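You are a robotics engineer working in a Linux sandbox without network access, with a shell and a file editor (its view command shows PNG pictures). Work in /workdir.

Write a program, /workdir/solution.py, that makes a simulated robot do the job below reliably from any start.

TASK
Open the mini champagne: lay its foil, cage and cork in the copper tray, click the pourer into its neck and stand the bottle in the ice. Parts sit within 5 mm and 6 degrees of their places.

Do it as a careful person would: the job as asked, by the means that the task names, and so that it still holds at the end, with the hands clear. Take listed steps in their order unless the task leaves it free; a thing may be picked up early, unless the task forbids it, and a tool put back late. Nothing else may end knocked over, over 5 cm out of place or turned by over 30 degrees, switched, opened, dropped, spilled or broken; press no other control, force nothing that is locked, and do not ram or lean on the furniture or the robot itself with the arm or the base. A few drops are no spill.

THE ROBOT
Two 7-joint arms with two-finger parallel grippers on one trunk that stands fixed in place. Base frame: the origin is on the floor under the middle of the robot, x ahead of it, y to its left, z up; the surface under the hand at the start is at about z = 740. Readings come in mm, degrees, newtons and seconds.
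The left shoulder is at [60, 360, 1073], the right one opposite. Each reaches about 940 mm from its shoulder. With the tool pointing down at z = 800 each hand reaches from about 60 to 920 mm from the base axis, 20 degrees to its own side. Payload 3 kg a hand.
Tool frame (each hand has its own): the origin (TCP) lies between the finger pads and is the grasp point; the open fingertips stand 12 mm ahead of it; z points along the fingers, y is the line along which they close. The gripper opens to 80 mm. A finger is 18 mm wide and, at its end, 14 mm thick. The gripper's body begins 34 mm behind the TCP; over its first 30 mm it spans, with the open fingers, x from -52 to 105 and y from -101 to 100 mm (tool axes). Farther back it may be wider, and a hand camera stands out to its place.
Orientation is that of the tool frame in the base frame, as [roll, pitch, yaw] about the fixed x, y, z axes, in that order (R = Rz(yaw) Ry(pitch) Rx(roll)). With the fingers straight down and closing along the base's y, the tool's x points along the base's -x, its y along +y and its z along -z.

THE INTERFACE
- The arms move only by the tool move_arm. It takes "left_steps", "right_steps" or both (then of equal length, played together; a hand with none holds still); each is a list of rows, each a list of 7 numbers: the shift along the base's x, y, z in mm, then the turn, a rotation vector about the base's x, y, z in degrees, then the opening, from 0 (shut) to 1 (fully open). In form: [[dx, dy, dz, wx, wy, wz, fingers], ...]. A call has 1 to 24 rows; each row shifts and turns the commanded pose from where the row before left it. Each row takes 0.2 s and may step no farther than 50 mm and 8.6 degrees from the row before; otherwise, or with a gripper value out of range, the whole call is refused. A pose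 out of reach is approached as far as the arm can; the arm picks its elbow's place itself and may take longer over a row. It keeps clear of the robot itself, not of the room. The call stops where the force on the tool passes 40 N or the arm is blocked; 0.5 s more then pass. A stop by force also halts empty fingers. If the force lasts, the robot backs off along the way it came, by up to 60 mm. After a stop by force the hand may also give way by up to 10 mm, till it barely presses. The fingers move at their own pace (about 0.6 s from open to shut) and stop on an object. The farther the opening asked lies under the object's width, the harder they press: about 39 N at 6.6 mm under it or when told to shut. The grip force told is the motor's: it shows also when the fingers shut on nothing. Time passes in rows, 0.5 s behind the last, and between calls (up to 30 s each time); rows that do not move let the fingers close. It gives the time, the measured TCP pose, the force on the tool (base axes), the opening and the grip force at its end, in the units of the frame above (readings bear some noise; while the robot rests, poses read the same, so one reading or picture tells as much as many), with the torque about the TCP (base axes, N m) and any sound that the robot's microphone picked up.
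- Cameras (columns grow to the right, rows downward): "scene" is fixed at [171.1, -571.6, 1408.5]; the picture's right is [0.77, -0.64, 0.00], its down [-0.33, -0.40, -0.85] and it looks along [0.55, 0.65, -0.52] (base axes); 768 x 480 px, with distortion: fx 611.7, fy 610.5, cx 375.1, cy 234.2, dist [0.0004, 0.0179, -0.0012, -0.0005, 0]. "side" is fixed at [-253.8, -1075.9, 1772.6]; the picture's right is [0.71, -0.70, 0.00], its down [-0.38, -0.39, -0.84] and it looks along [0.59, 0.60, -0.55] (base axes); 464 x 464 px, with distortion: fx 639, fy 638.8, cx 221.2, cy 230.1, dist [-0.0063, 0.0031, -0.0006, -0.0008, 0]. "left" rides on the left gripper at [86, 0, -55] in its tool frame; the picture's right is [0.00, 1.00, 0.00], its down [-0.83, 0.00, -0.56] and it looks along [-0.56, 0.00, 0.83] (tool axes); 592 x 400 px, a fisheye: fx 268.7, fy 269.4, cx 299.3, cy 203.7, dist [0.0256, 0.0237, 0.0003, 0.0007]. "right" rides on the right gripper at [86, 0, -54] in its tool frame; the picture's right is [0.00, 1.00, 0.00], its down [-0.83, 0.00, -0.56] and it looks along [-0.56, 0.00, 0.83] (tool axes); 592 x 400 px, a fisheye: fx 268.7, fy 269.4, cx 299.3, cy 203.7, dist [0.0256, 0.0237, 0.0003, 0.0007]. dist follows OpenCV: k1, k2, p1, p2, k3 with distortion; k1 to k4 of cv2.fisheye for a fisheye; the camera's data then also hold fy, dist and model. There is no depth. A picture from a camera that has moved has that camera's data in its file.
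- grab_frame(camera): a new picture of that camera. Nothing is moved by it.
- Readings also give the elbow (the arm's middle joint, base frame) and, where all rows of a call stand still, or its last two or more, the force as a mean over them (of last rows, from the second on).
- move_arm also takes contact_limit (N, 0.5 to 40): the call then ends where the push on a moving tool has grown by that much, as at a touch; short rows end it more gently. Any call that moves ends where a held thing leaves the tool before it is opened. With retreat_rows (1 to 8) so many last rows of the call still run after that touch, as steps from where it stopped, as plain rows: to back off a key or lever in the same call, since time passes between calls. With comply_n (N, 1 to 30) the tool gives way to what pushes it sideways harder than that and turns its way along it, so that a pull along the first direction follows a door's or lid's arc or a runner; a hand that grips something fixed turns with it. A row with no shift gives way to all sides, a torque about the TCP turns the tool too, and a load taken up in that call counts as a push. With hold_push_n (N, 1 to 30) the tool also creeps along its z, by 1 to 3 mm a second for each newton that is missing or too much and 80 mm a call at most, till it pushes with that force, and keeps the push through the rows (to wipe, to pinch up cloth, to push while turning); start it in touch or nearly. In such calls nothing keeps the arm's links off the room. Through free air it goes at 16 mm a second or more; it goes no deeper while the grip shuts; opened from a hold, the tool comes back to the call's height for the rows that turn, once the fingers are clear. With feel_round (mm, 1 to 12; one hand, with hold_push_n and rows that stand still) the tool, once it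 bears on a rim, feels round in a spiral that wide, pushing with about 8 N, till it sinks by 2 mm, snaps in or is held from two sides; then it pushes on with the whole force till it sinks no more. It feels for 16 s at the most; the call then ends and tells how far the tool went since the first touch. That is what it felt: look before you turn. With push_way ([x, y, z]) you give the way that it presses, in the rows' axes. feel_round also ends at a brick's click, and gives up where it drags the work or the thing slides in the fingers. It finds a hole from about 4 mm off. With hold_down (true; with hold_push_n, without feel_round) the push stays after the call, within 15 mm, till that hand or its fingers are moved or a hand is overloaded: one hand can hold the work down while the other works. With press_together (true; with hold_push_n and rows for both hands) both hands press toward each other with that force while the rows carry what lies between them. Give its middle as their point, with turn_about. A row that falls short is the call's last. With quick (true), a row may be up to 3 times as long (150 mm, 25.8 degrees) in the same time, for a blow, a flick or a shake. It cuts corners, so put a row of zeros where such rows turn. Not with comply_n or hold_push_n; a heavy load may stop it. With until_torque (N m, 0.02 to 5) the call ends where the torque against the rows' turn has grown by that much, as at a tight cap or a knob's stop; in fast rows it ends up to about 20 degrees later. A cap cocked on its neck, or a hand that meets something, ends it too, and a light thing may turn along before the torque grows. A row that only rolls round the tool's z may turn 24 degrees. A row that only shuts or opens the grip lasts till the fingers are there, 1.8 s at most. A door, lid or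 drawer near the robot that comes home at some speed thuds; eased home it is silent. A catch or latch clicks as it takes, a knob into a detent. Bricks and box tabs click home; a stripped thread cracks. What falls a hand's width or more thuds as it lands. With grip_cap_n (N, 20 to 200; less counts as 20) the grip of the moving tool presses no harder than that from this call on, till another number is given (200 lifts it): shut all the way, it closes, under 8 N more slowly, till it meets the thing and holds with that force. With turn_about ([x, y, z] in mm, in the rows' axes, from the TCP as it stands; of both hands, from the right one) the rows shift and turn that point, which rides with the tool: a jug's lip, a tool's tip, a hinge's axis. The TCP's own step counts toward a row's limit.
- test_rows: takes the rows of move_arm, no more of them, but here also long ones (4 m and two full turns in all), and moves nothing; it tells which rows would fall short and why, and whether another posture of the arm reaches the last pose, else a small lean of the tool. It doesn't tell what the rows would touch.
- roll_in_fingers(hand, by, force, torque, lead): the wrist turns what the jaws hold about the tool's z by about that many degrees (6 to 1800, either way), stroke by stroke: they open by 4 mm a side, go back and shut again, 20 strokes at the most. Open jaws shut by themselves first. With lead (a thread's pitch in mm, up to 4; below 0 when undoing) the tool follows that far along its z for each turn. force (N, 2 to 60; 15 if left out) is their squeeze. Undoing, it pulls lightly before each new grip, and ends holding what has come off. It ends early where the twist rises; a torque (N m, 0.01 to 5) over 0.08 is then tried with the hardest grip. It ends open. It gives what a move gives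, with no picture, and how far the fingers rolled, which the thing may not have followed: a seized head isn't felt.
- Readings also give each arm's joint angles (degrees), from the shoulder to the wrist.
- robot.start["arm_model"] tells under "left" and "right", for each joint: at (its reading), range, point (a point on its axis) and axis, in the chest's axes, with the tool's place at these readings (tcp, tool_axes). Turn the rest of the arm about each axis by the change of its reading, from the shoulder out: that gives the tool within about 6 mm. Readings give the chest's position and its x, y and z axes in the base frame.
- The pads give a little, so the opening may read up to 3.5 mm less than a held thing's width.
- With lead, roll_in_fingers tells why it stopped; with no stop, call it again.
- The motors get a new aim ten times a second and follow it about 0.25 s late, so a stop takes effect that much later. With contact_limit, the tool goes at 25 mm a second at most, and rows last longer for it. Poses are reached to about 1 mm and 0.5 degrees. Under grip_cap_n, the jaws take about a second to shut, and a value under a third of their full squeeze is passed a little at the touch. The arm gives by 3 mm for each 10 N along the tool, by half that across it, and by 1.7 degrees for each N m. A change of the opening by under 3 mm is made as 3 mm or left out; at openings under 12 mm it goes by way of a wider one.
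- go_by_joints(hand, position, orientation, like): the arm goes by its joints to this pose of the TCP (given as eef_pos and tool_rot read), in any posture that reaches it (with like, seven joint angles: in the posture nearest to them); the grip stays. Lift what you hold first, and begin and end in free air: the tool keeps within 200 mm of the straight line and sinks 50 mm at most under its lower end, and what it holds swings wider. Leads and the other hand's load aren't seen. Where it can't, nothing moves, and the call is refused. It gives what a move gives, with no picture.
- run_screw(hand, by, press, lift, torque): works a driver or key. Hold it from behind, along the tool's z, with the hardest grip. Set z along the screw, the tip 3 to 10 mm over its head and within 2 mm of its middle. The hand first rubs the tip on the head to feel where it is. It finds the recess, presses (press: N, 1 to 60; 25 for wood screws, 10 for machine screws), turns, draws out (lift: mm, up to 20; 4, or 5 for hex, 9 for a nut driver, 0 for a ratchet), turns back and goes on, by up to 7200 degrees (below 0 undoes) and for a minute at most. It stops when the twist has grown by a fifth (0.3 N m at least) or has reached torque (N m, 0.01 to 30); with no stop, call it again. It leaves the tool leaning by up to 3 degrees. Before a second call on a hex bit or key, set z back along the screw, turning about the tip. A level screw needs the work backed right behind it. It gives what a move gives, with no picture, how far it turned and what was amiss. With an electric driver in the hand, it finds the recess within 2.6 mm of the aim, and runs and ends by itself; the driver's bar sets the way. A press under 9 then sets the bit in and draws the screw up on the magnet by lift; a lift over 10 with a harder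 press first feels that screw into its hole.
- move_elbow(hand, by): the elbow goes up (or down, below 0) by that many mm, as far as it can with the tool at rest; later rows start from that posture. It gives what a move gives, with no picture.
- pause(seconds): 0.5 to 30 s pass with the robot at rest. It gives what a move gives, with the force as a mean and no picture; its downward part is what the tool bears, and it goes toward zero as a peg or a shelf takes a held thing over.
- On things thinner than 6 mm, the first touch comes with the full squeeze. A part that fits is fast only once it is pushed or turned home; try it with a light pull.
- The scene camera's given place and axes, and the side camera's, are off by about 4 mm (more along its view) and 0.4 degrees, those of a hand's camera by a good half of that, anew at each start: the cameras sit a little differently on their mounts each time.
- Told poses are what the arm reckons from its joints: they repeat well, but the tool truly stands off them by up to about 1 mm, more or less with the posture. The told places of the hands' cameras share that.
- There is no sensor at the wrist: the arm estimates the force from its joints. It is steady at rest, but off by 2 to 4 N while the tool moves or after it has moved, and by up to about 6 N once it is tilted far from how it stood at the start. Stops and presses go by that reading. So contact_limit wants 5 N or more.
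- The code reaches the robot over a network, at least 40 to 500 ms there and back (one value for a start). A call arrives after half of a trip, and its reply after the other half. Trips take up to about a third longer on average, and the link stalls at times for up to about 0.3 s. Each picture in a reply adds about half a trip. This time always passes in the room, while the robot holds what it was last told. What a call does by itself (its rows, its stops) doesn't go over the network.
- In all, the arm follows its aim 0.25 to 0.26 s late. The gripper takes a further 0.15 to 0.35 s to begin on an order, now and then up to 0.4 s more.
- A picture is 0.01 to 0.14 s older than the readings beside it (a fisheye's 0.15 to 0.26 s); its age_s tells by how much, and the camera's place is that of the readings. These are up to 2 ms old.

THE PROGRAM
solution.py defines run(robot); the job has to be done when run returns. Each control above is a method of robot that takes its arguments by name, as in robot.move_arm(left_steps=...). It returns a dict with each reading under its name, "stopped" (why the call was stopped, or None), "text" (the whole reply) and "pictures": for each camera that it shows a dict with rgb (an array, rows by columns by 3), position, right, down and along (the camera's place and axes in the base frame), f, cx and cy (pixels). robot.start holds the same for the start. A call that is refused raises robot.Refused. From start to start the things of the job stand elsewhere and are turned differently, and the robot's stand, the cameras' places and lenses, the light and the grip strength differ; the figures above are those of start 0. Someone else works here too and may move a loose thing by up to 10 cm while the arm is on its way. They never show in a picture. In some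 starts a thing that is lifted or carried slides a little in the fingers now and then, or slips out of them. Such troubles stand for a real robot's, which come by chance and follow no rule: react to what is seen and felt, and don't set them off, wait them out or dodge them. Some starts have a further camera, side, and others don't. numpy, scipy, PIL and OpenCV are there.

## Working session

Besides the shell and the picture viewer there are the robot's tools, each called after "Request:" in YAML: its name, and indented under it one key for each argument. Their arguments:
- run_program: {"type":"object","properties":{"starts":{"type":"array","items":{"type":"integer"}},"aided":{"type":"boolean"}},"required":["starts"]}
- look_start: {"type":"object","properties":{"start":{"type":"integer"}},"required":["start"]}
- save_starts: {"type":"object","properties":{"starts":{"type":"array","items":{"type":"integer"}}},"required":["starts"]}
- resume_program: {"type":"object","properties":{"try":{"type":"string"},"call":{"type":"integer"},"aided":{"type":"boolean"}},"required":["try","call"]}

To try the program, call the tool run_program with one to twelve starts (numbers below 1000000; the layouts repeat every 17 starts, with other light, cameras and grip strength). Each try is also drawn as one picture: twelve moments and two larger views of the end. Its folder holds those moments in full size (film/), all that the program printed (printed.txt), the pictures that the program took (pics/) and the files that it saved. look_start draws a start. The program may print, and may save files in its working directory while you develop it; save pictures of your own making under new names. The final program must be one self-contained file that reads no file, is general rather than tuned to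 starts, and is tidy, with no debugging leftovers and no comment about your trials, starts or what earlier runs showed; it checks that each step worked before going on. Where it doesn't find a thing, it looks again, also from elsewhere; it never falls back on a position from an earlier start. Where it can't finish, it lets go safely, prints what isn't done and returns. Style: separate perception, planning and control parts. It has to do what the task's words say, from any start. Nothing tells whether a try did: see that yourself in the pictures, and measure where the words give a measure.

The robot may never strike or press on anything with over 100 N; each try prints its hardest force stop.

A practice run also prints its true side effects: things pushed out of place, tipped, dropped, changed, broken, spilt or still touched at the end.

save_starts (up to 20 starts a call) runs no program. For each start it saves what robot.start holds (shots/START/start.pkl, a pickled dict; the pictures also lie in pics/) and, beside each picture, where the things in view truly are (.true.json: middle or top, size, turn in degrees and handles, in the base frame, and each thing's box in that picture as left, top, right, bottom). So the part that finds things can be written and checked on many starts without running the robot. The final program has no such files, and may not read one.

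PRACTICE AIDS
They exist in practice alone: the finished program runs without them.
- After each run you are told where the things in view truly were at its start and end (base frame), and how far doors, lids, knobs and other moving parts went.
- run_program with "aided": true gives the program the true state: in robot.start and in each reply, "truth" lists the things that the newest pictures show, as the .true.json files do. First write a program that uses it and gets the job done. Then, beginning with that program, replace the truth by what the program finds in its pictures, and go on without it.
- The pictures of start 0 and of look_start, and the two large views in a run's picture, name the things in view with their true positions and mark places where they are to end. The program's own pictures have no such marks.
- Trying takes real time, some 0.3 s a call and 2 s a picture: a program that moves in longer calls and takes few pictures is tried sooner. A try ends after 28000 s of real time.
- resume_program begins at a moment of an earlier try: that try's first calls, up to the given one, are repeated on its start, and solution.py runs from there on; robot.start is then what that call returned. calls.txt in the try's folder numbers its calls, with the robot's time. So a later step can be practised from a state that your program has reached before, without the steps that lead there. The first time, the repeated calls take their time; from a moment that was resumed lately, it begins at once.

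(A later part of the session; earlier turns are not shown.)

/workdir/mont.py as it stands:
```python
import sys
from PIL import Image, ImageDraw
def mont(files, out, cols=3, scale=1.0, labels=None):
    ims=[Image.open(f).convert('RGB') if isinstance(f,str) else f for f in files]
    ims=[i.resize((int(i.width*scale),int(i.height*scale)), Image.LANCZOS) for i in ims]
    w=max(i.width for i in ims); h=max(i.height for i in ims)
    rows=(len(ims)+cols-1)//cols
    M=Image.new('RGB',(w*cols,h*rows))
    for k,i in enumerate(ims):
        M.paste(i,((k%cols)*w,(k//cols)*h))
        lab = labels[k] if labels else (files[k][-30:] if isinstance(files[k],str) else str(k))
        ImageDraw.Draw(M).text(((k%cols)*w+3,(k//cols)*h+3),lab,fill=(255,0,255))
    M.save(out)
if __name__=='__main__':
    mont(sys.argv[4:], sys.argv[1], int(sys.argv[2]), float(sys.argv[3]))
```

```bash
cd /workdir; cat src/f_job.py; cat dev/tail.py; cat dev/ed.py
```

```text
# ======================================================================================
# The job
# ======================================================================================

MOST_MOVES = 10     # for one thing, with all regrips and second tries
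WELL_PLACED = 3.2
SURVEY_POINTS = np.array([(x, y, TABLE) for x, y in ((650, 0), (400, -50), (650, -300), (650, 220), (850, -100), (400, -330), (400, 200))])
PARKED = Pose((540, -390, 1080), hand_frame(35, 0))


class Job:
    """The left hand holds the bottle; the right hand fetches and places everything."""

    def __init__(self, robot):
        self.rig, self.scene = Rig(robot), Scene()
        self.left, self.right = Hand(self.rig, 'left'), Hand(self.rig, 'right')
        self.slips = Counter()
        self.tray_shift = np.zeros(3)   # by which the tray has been drawn nearer

    def steps(self):
        return [('find the bottle, the pourer and the tray', self.survey),
                ('bring the tray within reach', self.draw_tray_near),
                ('take hold of the bottle', self.hold_bottle),
                ('lay the foil in the tray', lambda: self.lay(FOIL)),
                ('lay the cage in the tray', lambda: self.lay(CAGE)),
                ('lay the cork in the tray', lambda: self.lay(CORK)),
                ('click the pourer into the neck', self.fit_pourer),
                ('put the tray back', self.put_tray_back),
                ('stand the bottle in the ice', self.chill_bottle),
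                ('move the hands clear', self.park)]

    # Getting about

    def other(self, hand):
        return self.right if hand is self.left else self.left

    def planner(self, hand, *without):
        return Planner(hand.arm, self.scene.solids(*without) + self.other(hand).solids(), self.scene.poses)

    def spots(self, hand, thing):
        return staging_spots(self.scene, thing, hand.tool.at if hand.load else self.scene.pose(thing).at,
                             hand.arm.shoulder, self.planner(hand, thing).solids)

    def travel(self, hand, posture):
        for leg in self.planner(hand).journey(hand.joints, posture, hand.opening):
            if isinstance(leg, list):
                hand.move(leg)
            else:
                hand.swing(leg)

    def park(self):
        self.travel(self.right, self.right.arm.solve(PARKED[None])[0][0])

    # Looking

    def look(self, hand):
        return hand.look().behind(self.other(hand).solids())

    def spot(self, thing, view):
        """Whether the view shows the thing, at its known place or anywhere else."""
        return (thing in self.scene.poses and self.scene.confirm(thing, view)) or self.scene.find(thing, [view])

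    def search(self, thing):
        """Looks for a thing from one place after another, first round where it was last seen."""
        nearby = [(self.scene.poses[thing].at, 330)] * 3 if thing in self.scene.poses else []
        eyes = []
        for target, distance in nearby + [(point, 450) for point in SURVEY_POINTS]:
            try:
                self.travel(self.right, self.planner(self.right).lookout(target, distance, eyes))
            except NoWay:
                continue
            view = self.look(self.right)
            eyes.append(view.eye)
            found = self.spot(thing, view)
            if TRAY in self.scene.poses:
                self.scene.map_table(view)
            if found:
                return
        raise NoWay(f'the {thing.name} is nowhere to be seen')

    def locate(self, thing, view):
        if not self.spot(thing, view):
            self.search(thing)

    def survey(self):
        for hand in (self.left, self.right):
            hand.calibrate()
        views = [self.look(self.left), self.look(self.right)]
        self.park()
        views.append(self.look(self.right))
        for thing in (TRAY, LEAFLET, STAND, BOTTLE):
            if not self.scene.find(thing, views):
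                self.search(thing)
        for view in views:
            self.scene.map_table(view)

    # Picking and placing

    def approach(self, hand, thing, plan):
        """Brings the hand before a thing, and returns the transfer that `plan` makes for where it is seen from there."""
        for _ in range(4):
            transfer, expected = plan(), self.scene.pose(thing)
            if transfer is None:
                raise NoWay(f'there is no way to take the {thing.name}')
            hand.open(transfer.load.grip.opening)
            self.travel(hand, transfer.posture)
            self.locate(self.scene.whole(thing), self.look(hand))
            pick = self.scene.pose(thing) @ transfer.load.held.inverse()
            if self.scene.pose(thing).near(expected, 5, 8) and hand.tool.near(backed(pick, transfer.load.grip.standoff), 25, 12):
                return replace(transfer, pick=pick)
        raise Setback(f'the {thing.name} is not where it was seen before')

    def pick_up(self, hand, thing, transfer):
        load, grip = transfer.load, transfer.load.grip
        hand.settle(backed(transfer.pick, grip.standoff))
        if not hand.feel_to(transfer.pick):
            hand.close(grip.squeezes[min(self.slips[thing], len(grip.squeezes) - 1)])
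        if not hand.holding or not -4.5 < hand.width - width_across(load.shape, load.held.inverse().at[2]) < 2.5:
            hand.open(grip.opening)
            hand.move_to(backed(transfer.pick, grip.standoff), 12)
            raise Setback(f'the fingers did not get round the {thing.name}')
        hand.load = replace(load, base=self.scene.bases.get(thing))
        self.scene.take(thing)
        hand.lift(grip.lift)

    def check_load(self, hand, goal):
        """Looks at how the load sits in the fingers, and at what it is to be put on."""
        view, load = self.look(hand), hand.load
        if not hand.holding:
            raise Setback(f'the {load.shape.name} has slipped out of the fingers')
        seen = self.scene.in_hand(load.shape, load.held, hand.tool, view)
        if seen is not None and not seen.near(load.held, 60, 60):
            load.held = seen
        if goal.anchor and not self.spot(goal.anchor, view.behind(load.solids(hand.tool))):
            raise Setback(f'the {goal.anchor.name} is out of sight')

    def carry(self, hand, goal):
        """Brings the load to above its goal, and returns the tool's pose for letting it go."""
        for _ in range(4):
            place, path = self.planner(hand).delivery(hand.joints, hand.tool, hand.load, goal)
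            hand.move(path)
            self.check_load(hand, goal)
            release = self.scene.poses.get(goal.anchor, Pose()) @ place @ hand.load.held.inverse()
            if hand.tool.near(release.shifted(goal.rise * UP), 6, 5):
                hand.settle(release.shifted(goal.rise * UP))
                return release
        raise Setback(f'the {hand.load.shape.name} does not come to rest above its place')

    def let_go(self, hand, thing):
        load = hand.load
        self.scene.put(thing, self.scene.settled(load.shape, hand.tool @ load.held))
        hand.open(load.grip.opening)
        hand.back_off(load.grip.standoff)

    def put_down(self, hand, thing, release):
        hand.set_down(release)
        self.let_go(hand, thing)
        self.locate(thing, self.look(hand))

    def recover(self, hand, thing):
        """After a setback: lifts a load that is still held clear, or looks for one that is lost."""
        if hand.holding:
            hand.feel_to(hand.tool.shifted(15 * UP))
        elif hand.load:
            base = hand.load.base
            self.slips[thing] += 1
            self.let_go(hand, thing)
            view = self.look(hand)
            if base and self.scene.is_seated(thing, base, view):
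                self.scene.seat(thing, base)
            else:
                self.locate(thing, view)

    def handle(self, hand, thing, goals, plan, finish):
        """Takes a thing to its goal, with regrips and second tries, until `finish` reports that it is in place."""
        hops = 0
        for _ in range(MOST_MOVES):
            try:
                if not hand.load:
                    goal = goals(hops)
                    transfer = self.approach(hand, thing, lambda: plan(goal))
                    aim = transfer.goal
                    self.pick_up(hand, thing, transfer)
                try:
                    release = self.carry(hand, aim)
                except NoWay:
                    aim = rest_goal(hand.load.shape, self.spots(hand, thing))
                    release = self.carry(hand, aim)
                hops += 1
                if aim is not goal:
                    self.put_down(hand, thing, release)
                elif finish(release):
                    return
            except Setback as setback:
                print(f'Trying again, since {setback}.')
                self.recover(hand, thing)
        raise NoWay(f'the {thing.name} does not get to its place')

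    def fetch(self, thing, goals, finish):
        def plan(goal):
            return plan_transfer(self.planner(self.right, thing), self.scene.shape(thing), self.scene.pose(thing),
                                 GRIPS[thing], goal, self.spots(self.right, thing))

        self.handle(self.right, thing, goals, plan, finish)

    def slide_tray(self, shift):
        """Slides the tray over the table by its bucket."""
        hand, scene = self.right, self.scene
        for _ in range(3):
            try:
                transfer = self.approach(hand, TRAY, lambda: self.planner(hand, TRAY).tow(scene.pose(TRAY), scene.pose(TRAY).shifted(shift)))
                start = scene.pose(TRAY)
                hand.settle(backed(transfer.pick, 40))
                if not hand.feel_to(transfer.pick):
                    hand.close(WALL_GRIP.squeezes[0])
                if hand.holding:
                    hand.follow(sweep(hand.tool, hand.tool.shifted(shift), shift=6))
                    scene.note(TRAY, start.shifted(hand.tool.at - transfer.pick.at), [])
                hand.open(WALL_GRIP.opening)
                hand.back_off(WALL_GRIP.standoff)
                self.locate(TRAY, self.look(hand))
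                moved = scene.pose(TRAY).at - start.at
                self.tray_shift, shift = self.tray_shift + moved, shift - moved
                if np.linalg.norm(shift) < 15:
                    return
            except Setback as setback:
                print(f'Trying again, since {setback}.')
        raise NoWay('the tray does not slide')

    # The steps

    def draw_tray_near(self):
        if (place := tray_in_reach(self.scene, self.right.arm.shoulder)) is not None:
            self.slide_tray(place.at - self.scene.pose(TRAY).at)
            self.park()

    def put_tray_back(self):
        if np.linalg.norm(self.tray_shift) > 15:
            self.slide_tray(-self.tray_shift)

    def hold_bottle(self):
        def plan(goal):
            return self.planner(self.left, BOTTLE).transfer(self.scene.shape(BOTTLE), self.scene.pose(BOTTLE), BODY_GRIP, goal)

        def finish(release):
            self.left.set_down(release)
            self.scene.put(BOTTLE, self.scene.settled(BOTTLE, self.left.tool @ self.left.load.held))
            return True

        def goals(_):
            return work_goal(self.scene, self.right.arm.shoulder, self.scene.pose(TRAY).shifted(-self.tray_shift))

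        self.handle(self.left, BOTTLE, goals, plan, finish)

    def lay(self, thing):
        def finish(release):
            self.put_down(self.right, thing, release)
            return self.scene.misplacement(thing) < WELL_PLACED

        self.fetch(thing, lambda hops: tray_goal(thing, keep_yaw=thing in (CAGE, BOTTLE) and hops < 4), finish)

    def fit_pourer(self):
        def finish(release):
            if self.right.feel_to(release.shifted(22 * UP)):
                raise Setback('the pourer met something on its way down')
            self.right.feel_to(release.shifted(UP), 1.5, 5)
            if self.right.tool.at[2] > release.at[2] + 8:
                self.right.feel_round()
            if self.right.tool.at[2] > release.at[2] + 14 or not self.right.press_home():
                raise Setback('the pourer did not click')
            self.let_go(self.right, POURER)
            self.scene.seat(POURER, BOTTLE)
            return True

        self.fetch(POURER, lambda _: NECK_GOAL, finish)

    def chill_bottle(self):
        self.let_go(self.left, BOTTLE)
        self.lay(BOTTLE)


def run(robot):
    job = Job(robot)
    steps = job.steps()
    for index, (_, step) in enumerate(steps):
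        try:
            step()
        except (NoWay, Setback) as trouble:
            print(f'Stopped: {trouble}. Not done: {"; ".join(name for name, _ in steps[index:])}.')
            return
    print('The job is done.')


# ---- dev tail (not part of the final program)
import time as _t, pickle as _pk, traceback as _tb
np.set_printoptions(precision=1, suppress=True, linewidth=200)
_NAMES = {'chiller tray': 'tray', 'mini champagne bottle': 'bottle', 'gold foil': 'foil', 'wire cage': 'cage', 'small cork': 'cork', 'copper pourer': 'pourer', 'bottle leaflet': 'leaflet'}
_S = dict(n=0, pics=0, truth={}, job=None, t0=_t.process_time(), log=open('log.txt', 'w'), snaps=[])
def _log(*a):
    print(*a, file=_S['log'], flush=True)
def _desc(t):
    h = bearing(t.axes[:, 1]) - 90
    return f"{t.at} h{wrap(h):.0f} t{np.degrees(np.arctan2(t.z @ towards(h), -t.z[2])):.0f} l{np.degrees(np.arcsin(t.axes[2, 1])):.0f}"
def _truth(r):
    for t in r.get('truth') or []:
        _S['truth'][_NAMES.get(t['name'], t['name'])] = t
_call = Rig.call
def _c(self, control, **a):
    _S['n'] += 1
    try: r = _call(self, control, **a)
    except Setback as e: _log('  REFUSED', control, e); raise
    if control != 'pause':
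        side = a.get('hand') or ('left' if 'left_steps' in a else 'right'); R = self.reading; h = getattr(_S['job'], side)
        opts = {k: v for k, v in a.items() if k not in ('left_steps', 'right_steps', 'hand', 'position', 'orientation', 'like', 'push_way')}
        _log(f"  #{_S['n']} {R['time']:.0f}s {side[0]} {'J' if 'hand' in a else len(a[side + '_steps'])} {opts or ''} {_desc(h.tool)} F{h.read('force')} w{h.width} q{h.joints.round().astype(int)}",
             f"dq{np.abs(h.joints - a['like']).max():.0f}" if 'like' in a else '', r or '', *[l for l in R['text'].splitlines() if l.startswith('heard')])
    return r
Rig.call = _c
def _p(self, camera):
    self.call('pause', seconds=0.5); _S['n'] += 1; _S['pics'] += 1
    r = self.robot.grab_frame(camera=camera); _S['truth'] = {}; _truth(r); job = _S['job']; h = getattr(job, camera); sc = job.scene
    _log(f"  #{_S['n']} picture {_S['pics']} {camera}")
    def P(p): return (np.array(p.at), np.array(p.axes))
    _S['snaps'].append(dict(n=_S['n'], side=camera, reading={k: v for k, v in self.reading.items() if k != 'pictures'}, mount=P(h.mount_error), truth=dict(_S['truth']),
        poses={k.name: P(v) for k, v in sc.poses.items()}, bases={k.name: v.name for k, v in sc.bases.items()}, bare=sc.bare.astype(np.int8),
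        load=h.load and (h.load.shape.name, P(h.load.held)), picture={k: v for k, v in r['pictures'][camera].items()}))
    return r['pictures'][camera]
Rig.picture = _p
def _err(thing, pose):
    t = _S['truth'].get('pourer' if thing is STAND else thing.name)
    if not t or thing is LEAFLET: return ''
    mid = pose.at if thing in (TRAY, STAND) else pose.at + pose.z * {'bottle': 190}.get(thing.name, getattr(thing, 'length', 0)) / 2
    return f"ERR {mid - t['centre']} yaw {wrap(pose.yaw - t['yaw']):.1f} tilt {angle_between(pose.z, UP):.1f}/{t.get('tilt')}"
def _wrap(cls, name, show):
    f = getattr(cls, name)
    def g(self, *a, **k):
        t = _t.process_time()
        try: r = f(self, *a, **k)
        except (NoWay, Setback) as e: _log(f'    {name} raised {e!r} ({_t.process_time() - t:.1f}s)'); raise
        _log(f'    {name}', show(self, r, *a), f'({_t.process_time() - t:.1f}s)'); return r
    setattr(cls, name, g)
def _seen(s, r, thing, *a): return f"{thing.name} {r} " + (f"{s.poses[thing].at} y{s.poses[thing].yaw:.1f} z{s.poses[thing].z} {_err(thing, s.poses[thing])}" if r else '')
_wrap(Scene, 'confirm', _seen); _wrap(Scene, 'find', _seen)
_wrap(Scene, 'in_hand', lambda s, r, shape, held, tool, v: f"{shape.name} " + ('None' if r is None else f"{held.step_to(r)} {_err(shape, tool @ r)}"))
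_wrap(Scene, 'misplacement', lambda s, r, thing: f'{thing.name} {r:.1f}')
_wrap(Job, 'approach', lambda s, r, hand, thing, plan: f"{thing.name} cost {r.cost:.1f} pick {_desc(r.pick)} anchor {r.goal and r.goal.anchor and r.goal.anchor.name}")
_wrap(Job, 'carry', lambda s, r, *a: _desc(r))
_wrap(Planner, 'journey', lambda s, r, *a: [len(l) if isinstance(l, list) else 'J' for l in r])
_wrap(Planner, 'delivery', lambda s, r, *a: len(r[1]))
_init = Job.__init__
def _i(self, robot): _S['job'] = self; _init(self, robot); _truth(robot.start)
Job.__init__ = _i
_run = run
def run(robot):
    try: _run(robot)
    except Exception: _log(_tb.format_exc()); print(_tb.format_exc()[-900:])
    _pk.dump(dict(snaps=_S['snaps'], start={k: v for k, v in robot.start.items() if k != 'pictures'}), open('snaps.pkl', 'wb'))
    print(f"calls {_S['n']} pictures {_S['pics']} cpu {_t.process_time() - _S['t0']:.0f}s time {_S['job'].rig.reading['time']:.0f}s")
def sub(f,a,b,n=1):
    s=open(f).read(); assert s.count(a)>=1,(f,a); open(f,'w').write(s.replace(a,b) if n==0 else s.replace(a,b,n))
def cut(f,a,b,new):
    s=open(f).read(); i=s.index(a); j=s.index(b,i) if b else len(s); open(f,'w').write(s[:i]+new+s[j:])
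A,K,S,P,C,J=['/workdir/src/'+n+'.py' for n in ('a_base','b_kit','c_see','d_plan','e_control','f_job')]
```

```bash
cd /workdir; cat dev/lib.py; cat dev/q1.py; cat dev/q1all.sh; cat dev/w5.py; cat dev/q4.py; ls runs
```

```text
# loads src/*.py as one namespace and adds drawing helpers
import sys,pickle,json,glob,time,os; sys.path.insert(0,'/workdir')
for _f in sorted(glob.glob('/workdir/src/*.py')): exec(compile(open(_f).read(),_f,'exec'))
from PIL import Image
from mont import mont
np.set_printoptions(precision=2,suppress=True,linewidth=200)
def start(s): return pickle.load(open(f'/workdir/shots/{s}/start.pkl','rb'))
def tool_of(st,h): return Pose(st[h+'_eef_pos'],Rotation.from_euler('xyz',st[h+'_tool_rot'],degrees=True).as_matrix())
def truth_of(s):
    T={}
    for c in ('right','left','scene','side'):
        try:
            for t in json.load(open(f'/workdir/shots/{s}/pics/000_{c}.true.json'))['things']: T[t['name']]=t
        except FileNotFoundError: pass
    return T
def pic_of(png):
    d=json.load(open(png[:-4]+'.json')); d['rgb']=np.array(Image.open(png).convert('RGB')); return d
def draw(v,sets,s=3,crop=True,pad=20,base=None):
    im=cv2.resize((np.clip(v.image if base is None else base,0,1)*255).astype(np.uint8),None,fx=s,fy=s,interpolation=cv2.INTER_CUBIC); U=[]
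    for P,col in zip(sets,[(0,255,0),(255,0,255),(0,255,255),(255,0,0),(255,255,0),(0,0,255)]*5):
        px=v.project(P); px=px[v.shows(P,px)]; uv=(px+.5)*s-.5; U.append(uv)
        for u in uv: cv2.circle(im,(int(round(u[0])),int(round(u[1]))),1,col,-1)
    U=np.concatenate(U)
    if crop and len(U): lo=np.maximum(U.min(0)-pad,0).astype(int); hi=(U.max(0)+pad).astype(int); im=im[lo[1]:hi[1],lo[0]:hi[0]]
    return Image.fromarray(im)
def outl(app,pose,v): return pose.place(app.outline(pose,v.eye)[0])
SHAPES={t.name:t for t in (TRAY,LEAFLET,STAND,BOTTLE,FOIL,CAGE,CORK,POURER)}
class Snap:
    """one picture of a run with the program's state before it"""
    def __init__(s,d,st):
        s.d=d; s.st=st; s.side=d['side']; r=d['reading']; s.tool=tool_of(r,s.side); s.width=r[s.side+'_width']; s.truth=d['truth']; s.n=d['n']
        o='left' if s.side=='right' else 'right'
        s.other=Arm(st,o).solids(np.array(r[o+'_joint angles']),r[o+'_width'])
        s.view=View(d['picture'],Pose(*d['mount']),hand_solids(s.tool,s.width)).behind(s.other)
        s.held=d['load'] and Pose(*d['load'][1]); s.load=d['load'] and SHAPES[d['load'][0]]
    def scene(s):
        sc=Scene(); sc.poses={SHAPES[k]:Pose(*v) for k,v in s.d['poses'].items()}; sc.bases={SHAPES[k]:SHAPES[v] for k,v in s.d['bases'].items()}; sc.bare=s.d['bare'].astype(float); return sc
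def rundir(n): return glob.glob(f'/workdir/runs/{n:03d}_*' if isinstance(n,int) else '/workdir/runs/%03d_start%d'%n)[0]
_RUNS={}
def rundata(n):
    if n not in _RUNS:
        if len(_RUNS)>2: _RUNS.clear()
        _RUNS[n]=pickle.load(open(rundir(n)+'/snaps.pkl','rb'))
    return _RUNS[n]
def snap(n,i): d=rundata(n); return Snap(d['snaps'][i-1],d['start'])
def scatter(sets,xr,yr,title='',size=(620,420),lines=()):
    im=np.full((size[1],size[0],3),255,np.uint8)
    def px(x,y): return np.stack([(np.asarray(x)-xr[0])/(xr[1]-xr[0])*size[0],(yr[1]-np.asarray(y))/(yr[1]-yr[0])*size[1]],-1).astype(int)
    for ax,r in enumerate((xr,yr)):
        st=next(s for s in (.25,.5,1,2,5,10,20,50,100) if (r[1]-r[0])/s<17)
        for v in np.arange(np.ceil(r[0]/st)*st,r[1],st):
            a,b=(px(v,yr[0]),px(v,yr[1])) if ax==0 else (px(xr[0],v),px(xr[1],v))
            cv2.line(im,tuple(map(int,a)),tuple(map(int,b)),(215,215,215) if v else (120,120,120),1); cv2.putText(im,f'{v:g}',(int(a[0])+2,int(a[1])-3),0,.38,(0,0,0))
    for (x,y),col in zip(sets,[(220,0,0),(0,0,220),(0,150,0),(200,120,0),(150,0,150),(0,160,160)]*9):
        for u in px(x,y): cv2.circle(im,tuple(map(int,u)),1,col,-1 if len(x)<1500 else 0) if len(x)<1500 else (0<=u[0]<size[0] and 0<=u[1]<size[1] and im.__setitem__((u[1],u[0]),col))
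    for x,y in lines: cv2.polylines(im,[px(x,y).astype(np.int32)],False,(0,0,0),1)
    cv2.putText(im,title,(60,14),0,.5,(0,0,0)); return Image.fromarray(im)
def all_snaps(runs):
    for run in runs:
        for i in range(3,len(rundata(run)['snaps'])+1): yield run,i,snap(run,i)
# offline: survey from the start pictures, then plan the whole job kinematically
from lib import *
import dbg
if os.environ.get('V'): dbg.on()
def desc(t):
    z=t.z; y=t.axes[:,1]; h=bearing(y)-90; return f"at {t.at.round(0)} head {wrap(h):.0f} tilt {np.degrees(np.arctan2(z@towards(h),-z[2])):.0f}"
def survey(s):
    st=start(s); sc=Scene(); V=[]
    for h in ('left','right'):
        tool=tool_of(st,h); V.append(View(st['pictures'][h],calibrate_camera(st['pictures'][h],tool),hand_solids(tool,80)))
    for th in (TRAY,LEAFLET,STAND,BOTTLE):
        if not sc.find(th,V): print('   not found',th.name)
    T=truth_of(s)['mini champagne bottle']
    if BOTTLE not in sc.poses: sc.poses[BOTTLE]=Pose(np.array(T['centre'])*[1,1,0]+740*UP,about(UP,T['yaw']))
    for v in V: sc.map_table(v)
    if s%17==5: sc.bare[(AREA[:,0]>240)&(AREA[:,0]<450)&(AREA[:,1]>-290)&(AREA[:,1]<130)]=1
    print('  bottle err',(sc.poses[BOTTLE].at-T['centre'])[:2],wrap(sc.poses[BOTTLE].yaw-T['yaw']).round(1))
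    return st,sc
def sim(s):
    t0=time.time(); st,sc=survey(s); print('START',s,f'{time.time()-t0:.1f}s')
    arms={h:Arm(st,h) for h in ('left','right')}; q={h:np.array(st[h+'_joint angles'],float) for h in arms}; w={'left':80,'right':80}
    def planner(h,*wo):
        o='left' if h=='right' else 'right'
        return Planner(arms[h],sc.solids(*wo)+arms[o].solids(q[o],w[o]),sc.poses)
    def execute(h,thing,T):
        dbg.dump()
        if T is None: raise NoWay('no transfer')
        A=arms[h]; g=T.load.grip
        legs=planner(h).journey(q[h],T.posture,g.opening); q[h]=T.posture
        q[h]=A.track(q[h],sweep(A.forward(q[h])[0],T.pick)+sweep(T.pick,T.pick.shifted(g.lift*UP)))[0][-1]
        sc.take(thing); P=planner(h); local,path=P.delivery(q[h],T.pick.shifted(g.lift*UP),T.load,T.goal)
        end=P.frames.get(T.goal.anchor,Pose())@local; place=end@T.load.held.inverse()
        q[h]=A.track(q[h],path+sweep(place.shifted(UP*T.goal.rise),place)+sweep(place,backed(place,g.standoff))*(h=='right'))[0][-1]
        print(f"  {h[0]} {thing.name:7s} cost {T.cost:.1f} legs {[len(l) if isinstance(l,list) else 'J' for l in legs]} pick {desc(T.pick)} -> {desc(place)} rows {len(path)} top {max([0]+[p.at[2] for p in path]):.0f} {'ANCHOR' if T.goal.anchor else ''} lean {angle_between(end.z,UP):.0f} {time.time()-t0:.1f}s q {q[h].round().astype(int)}")
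        if abs(end.z[2])>.7: end=T.load.shape.resting(T.load.shape.middle(end),turn(np.degrees(np.cross(end.z,UP*np.sign(end.z[2]))))@end.axes,740) if not T.goal.anchor else end
        elif thing is CORK: end=CORK.resting(CORK.middle(end),about(UP,bearing(end.z))@about(EY,76),740)
        dbg.LOG.clear(); sc.put(thing,end); return T.goal.anchor
    def tow(place):
        T=planner('right',TRAY).tow(sc.pose(TRAY),place); A=arms['right']
        if T is None: raise NoWay('no tow')
        legs=planner('right').journey(q['right'],T.posture,52); end=backed(place@T.load.held.inverse(),110)
        q['right']=A.track(T.posture,sweep(A.forward(T.posture)[0],end))[0][-1]
        print(f"  tow {(place.at-sc.pose(TRAY).at)[:2].round()} cost {T.cost:.1f} legs {[len(l) if isinstance(l,list) else 'J' for l in legs]} {desc(T.pick)}"); sc.note(TRAY,place,[])
    q['right']=arms['right'].solve(PARKED[None])[0][0]
    home=sc.pose(TRAY); near=tray_in_reach(sc,arms['right'].shoulder)
    if near is not None: tow(near); q['right']=arms['right'].solve(PARKED[None])[0][0]
    t0=time.time(); T=planner('left',BOTTLE).transfer(sc.shape(BOTTLE),sc.pose(BOTTLE),BODY_GRIP,work_goal(sc,arms['right'].shoulder,home))
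    execute('left',BOTTLE,T); w['left']=56
    for th in (FOIL,CAGE,CORK,POURER,BOTTLE):
        if th is BOTTLE:
            if near is not None: tow(home)
            A=arms['left']; a=A.forward(q['left'])[0]; b=backed(a,75); q['left']=A.track(q['left'],sweep(a,b))[0][-1]; w['left']=80
        for hop in range(4):
            t0=time.time(); P=planner('right',th)
            T=plan_transfer(P,sc.shape(th),sc.pose(th),GRIPS[th],NECK_GOAL if th is POURER else tray_goal(th,th in (CAGE,BOTTLE) and hop<3),staging_spots(sc,th,sc.pose(th).at,arms['right'].shoulder,P.solids))
            if T is None: dbg.dump(); print('  NO WAY',th.name); sc.take(th); break
            if execute('right',th,T): break
        if th is POURER: sc.take(POURER); sc.bases[POURER]=BOTTLE
if __name__=='__main__':
    for s in map(int,sys.argv[1:]):
        try: sim(s)
        except NoWay as e: dbg.dump(); print('  NOWAY',e)
(python q1.py $1 > /tmp/a.txt 2>&1 &  python q1.py $2 > /tmp/b.txt 2>&1; wait); cat /tmp/a.txt /tmp/b.txt | sed "s/at \[/[/g; s/ rows.* top/ top/; s/pick //; s/'//g; s/\. / /g; s/\.\]/]/g; s/head /h/g; s/tilt /t/g; s/ANCHOR/*/; s/  */ /g" | grep -v "bottle err" | cut -c1-170
from lib import *
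ims=[]
for run,i in (((26,7),11),((26,7),12),((26,9),33),((24,0),9)):
    s=snap(run,i); sc=s.scene(); t=s.truth['tray']; true=Pose((*t['centre'][:2],740),about(UP,t['yaw']))
    v=s.view.behind(sc.solids(TRAY)+(Load(sc.shape(s.load),s.held,None).solids(s.tool) if s.load else []))
    a=appearance_of(TRAY); p,sup=sc.refine(TRAY,true,[v]); print(run,i,p.at-true.at,wrap(p.yaw-true.yaw),sup,v.eye)
    ims.append(draw(v,[outl(a,p,v)],s=2,crop=False))
mont(ims,'../view/a.png',2,0.85)
# placing costs for limited tray moves
from q1 import *
import io,contextlib
for s in map(int,sys.argv[1:]):
    with contextlib.redirect_stdout(io.StringIO()): st,sc=survey(s)
    A=Arm(st,'right'); T0=sc.poses[TRAY]; B=sc.poses.pop(BOTTLE)
    home=unit((A.shoulder-T0.at)*(1,1,0))
    for sw in (-24,-12,0,12,24):
        sc.poses[TRAY]=Pose(T0.at+home*44,about(UP,sw)@T0.axes); t0=time.time(); out=f'{s:2d} yaw{wrap(T0.yaw+sw-bearing(-home)):5.0f}'
        D=[level_distance((sc.poses[TRAY]@IN_TRAY[t]).at,A.shoulder) for t in (FOIL,CAGE,CORK)]
        for t in (FOIL,CAGE,CORK): sc.poses.pop(t,None)
        for t,d in zip((FOIL,CAGE,CORK),D):
            P=Planner(A,sc.solids(),sc.poses); g=GRIPS[t]; held,hc=g.holds(t); goal=tray_goal(t,False)
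            tz=held.inverse().z[:,2]; ok=(tz>.6) if t is CORK else (tz<-.6)
            tools,c,q,si=P.placings(t,held[ok],goal,g.opening); c=c+hc[ok]
            out+=f' | {d:.0f} flat {c[0].min():.1f}/{(c[0]<1.5).sum()} lean {c[1:].min():.1f}/{(c[1:]<2).sum()}'
            sc.poses[t]=sc.poses[TRAY]@IN_TRAY[t]
        print(out)
002_start5
003_start6
004_start5
005_start5
006_start2
007_start2
008_start2
009_start2
010_start1
011_start1
012_start7
013_start14
014_start3
015_start2
019_start3
020_start3
021_start3
022_start3
023_start3
024_start0
024_start3
024_start6
025_start3
026_start2
026_start5
026_start7
026_start9
027_start9
028_start9
029_start9
030_start5
```

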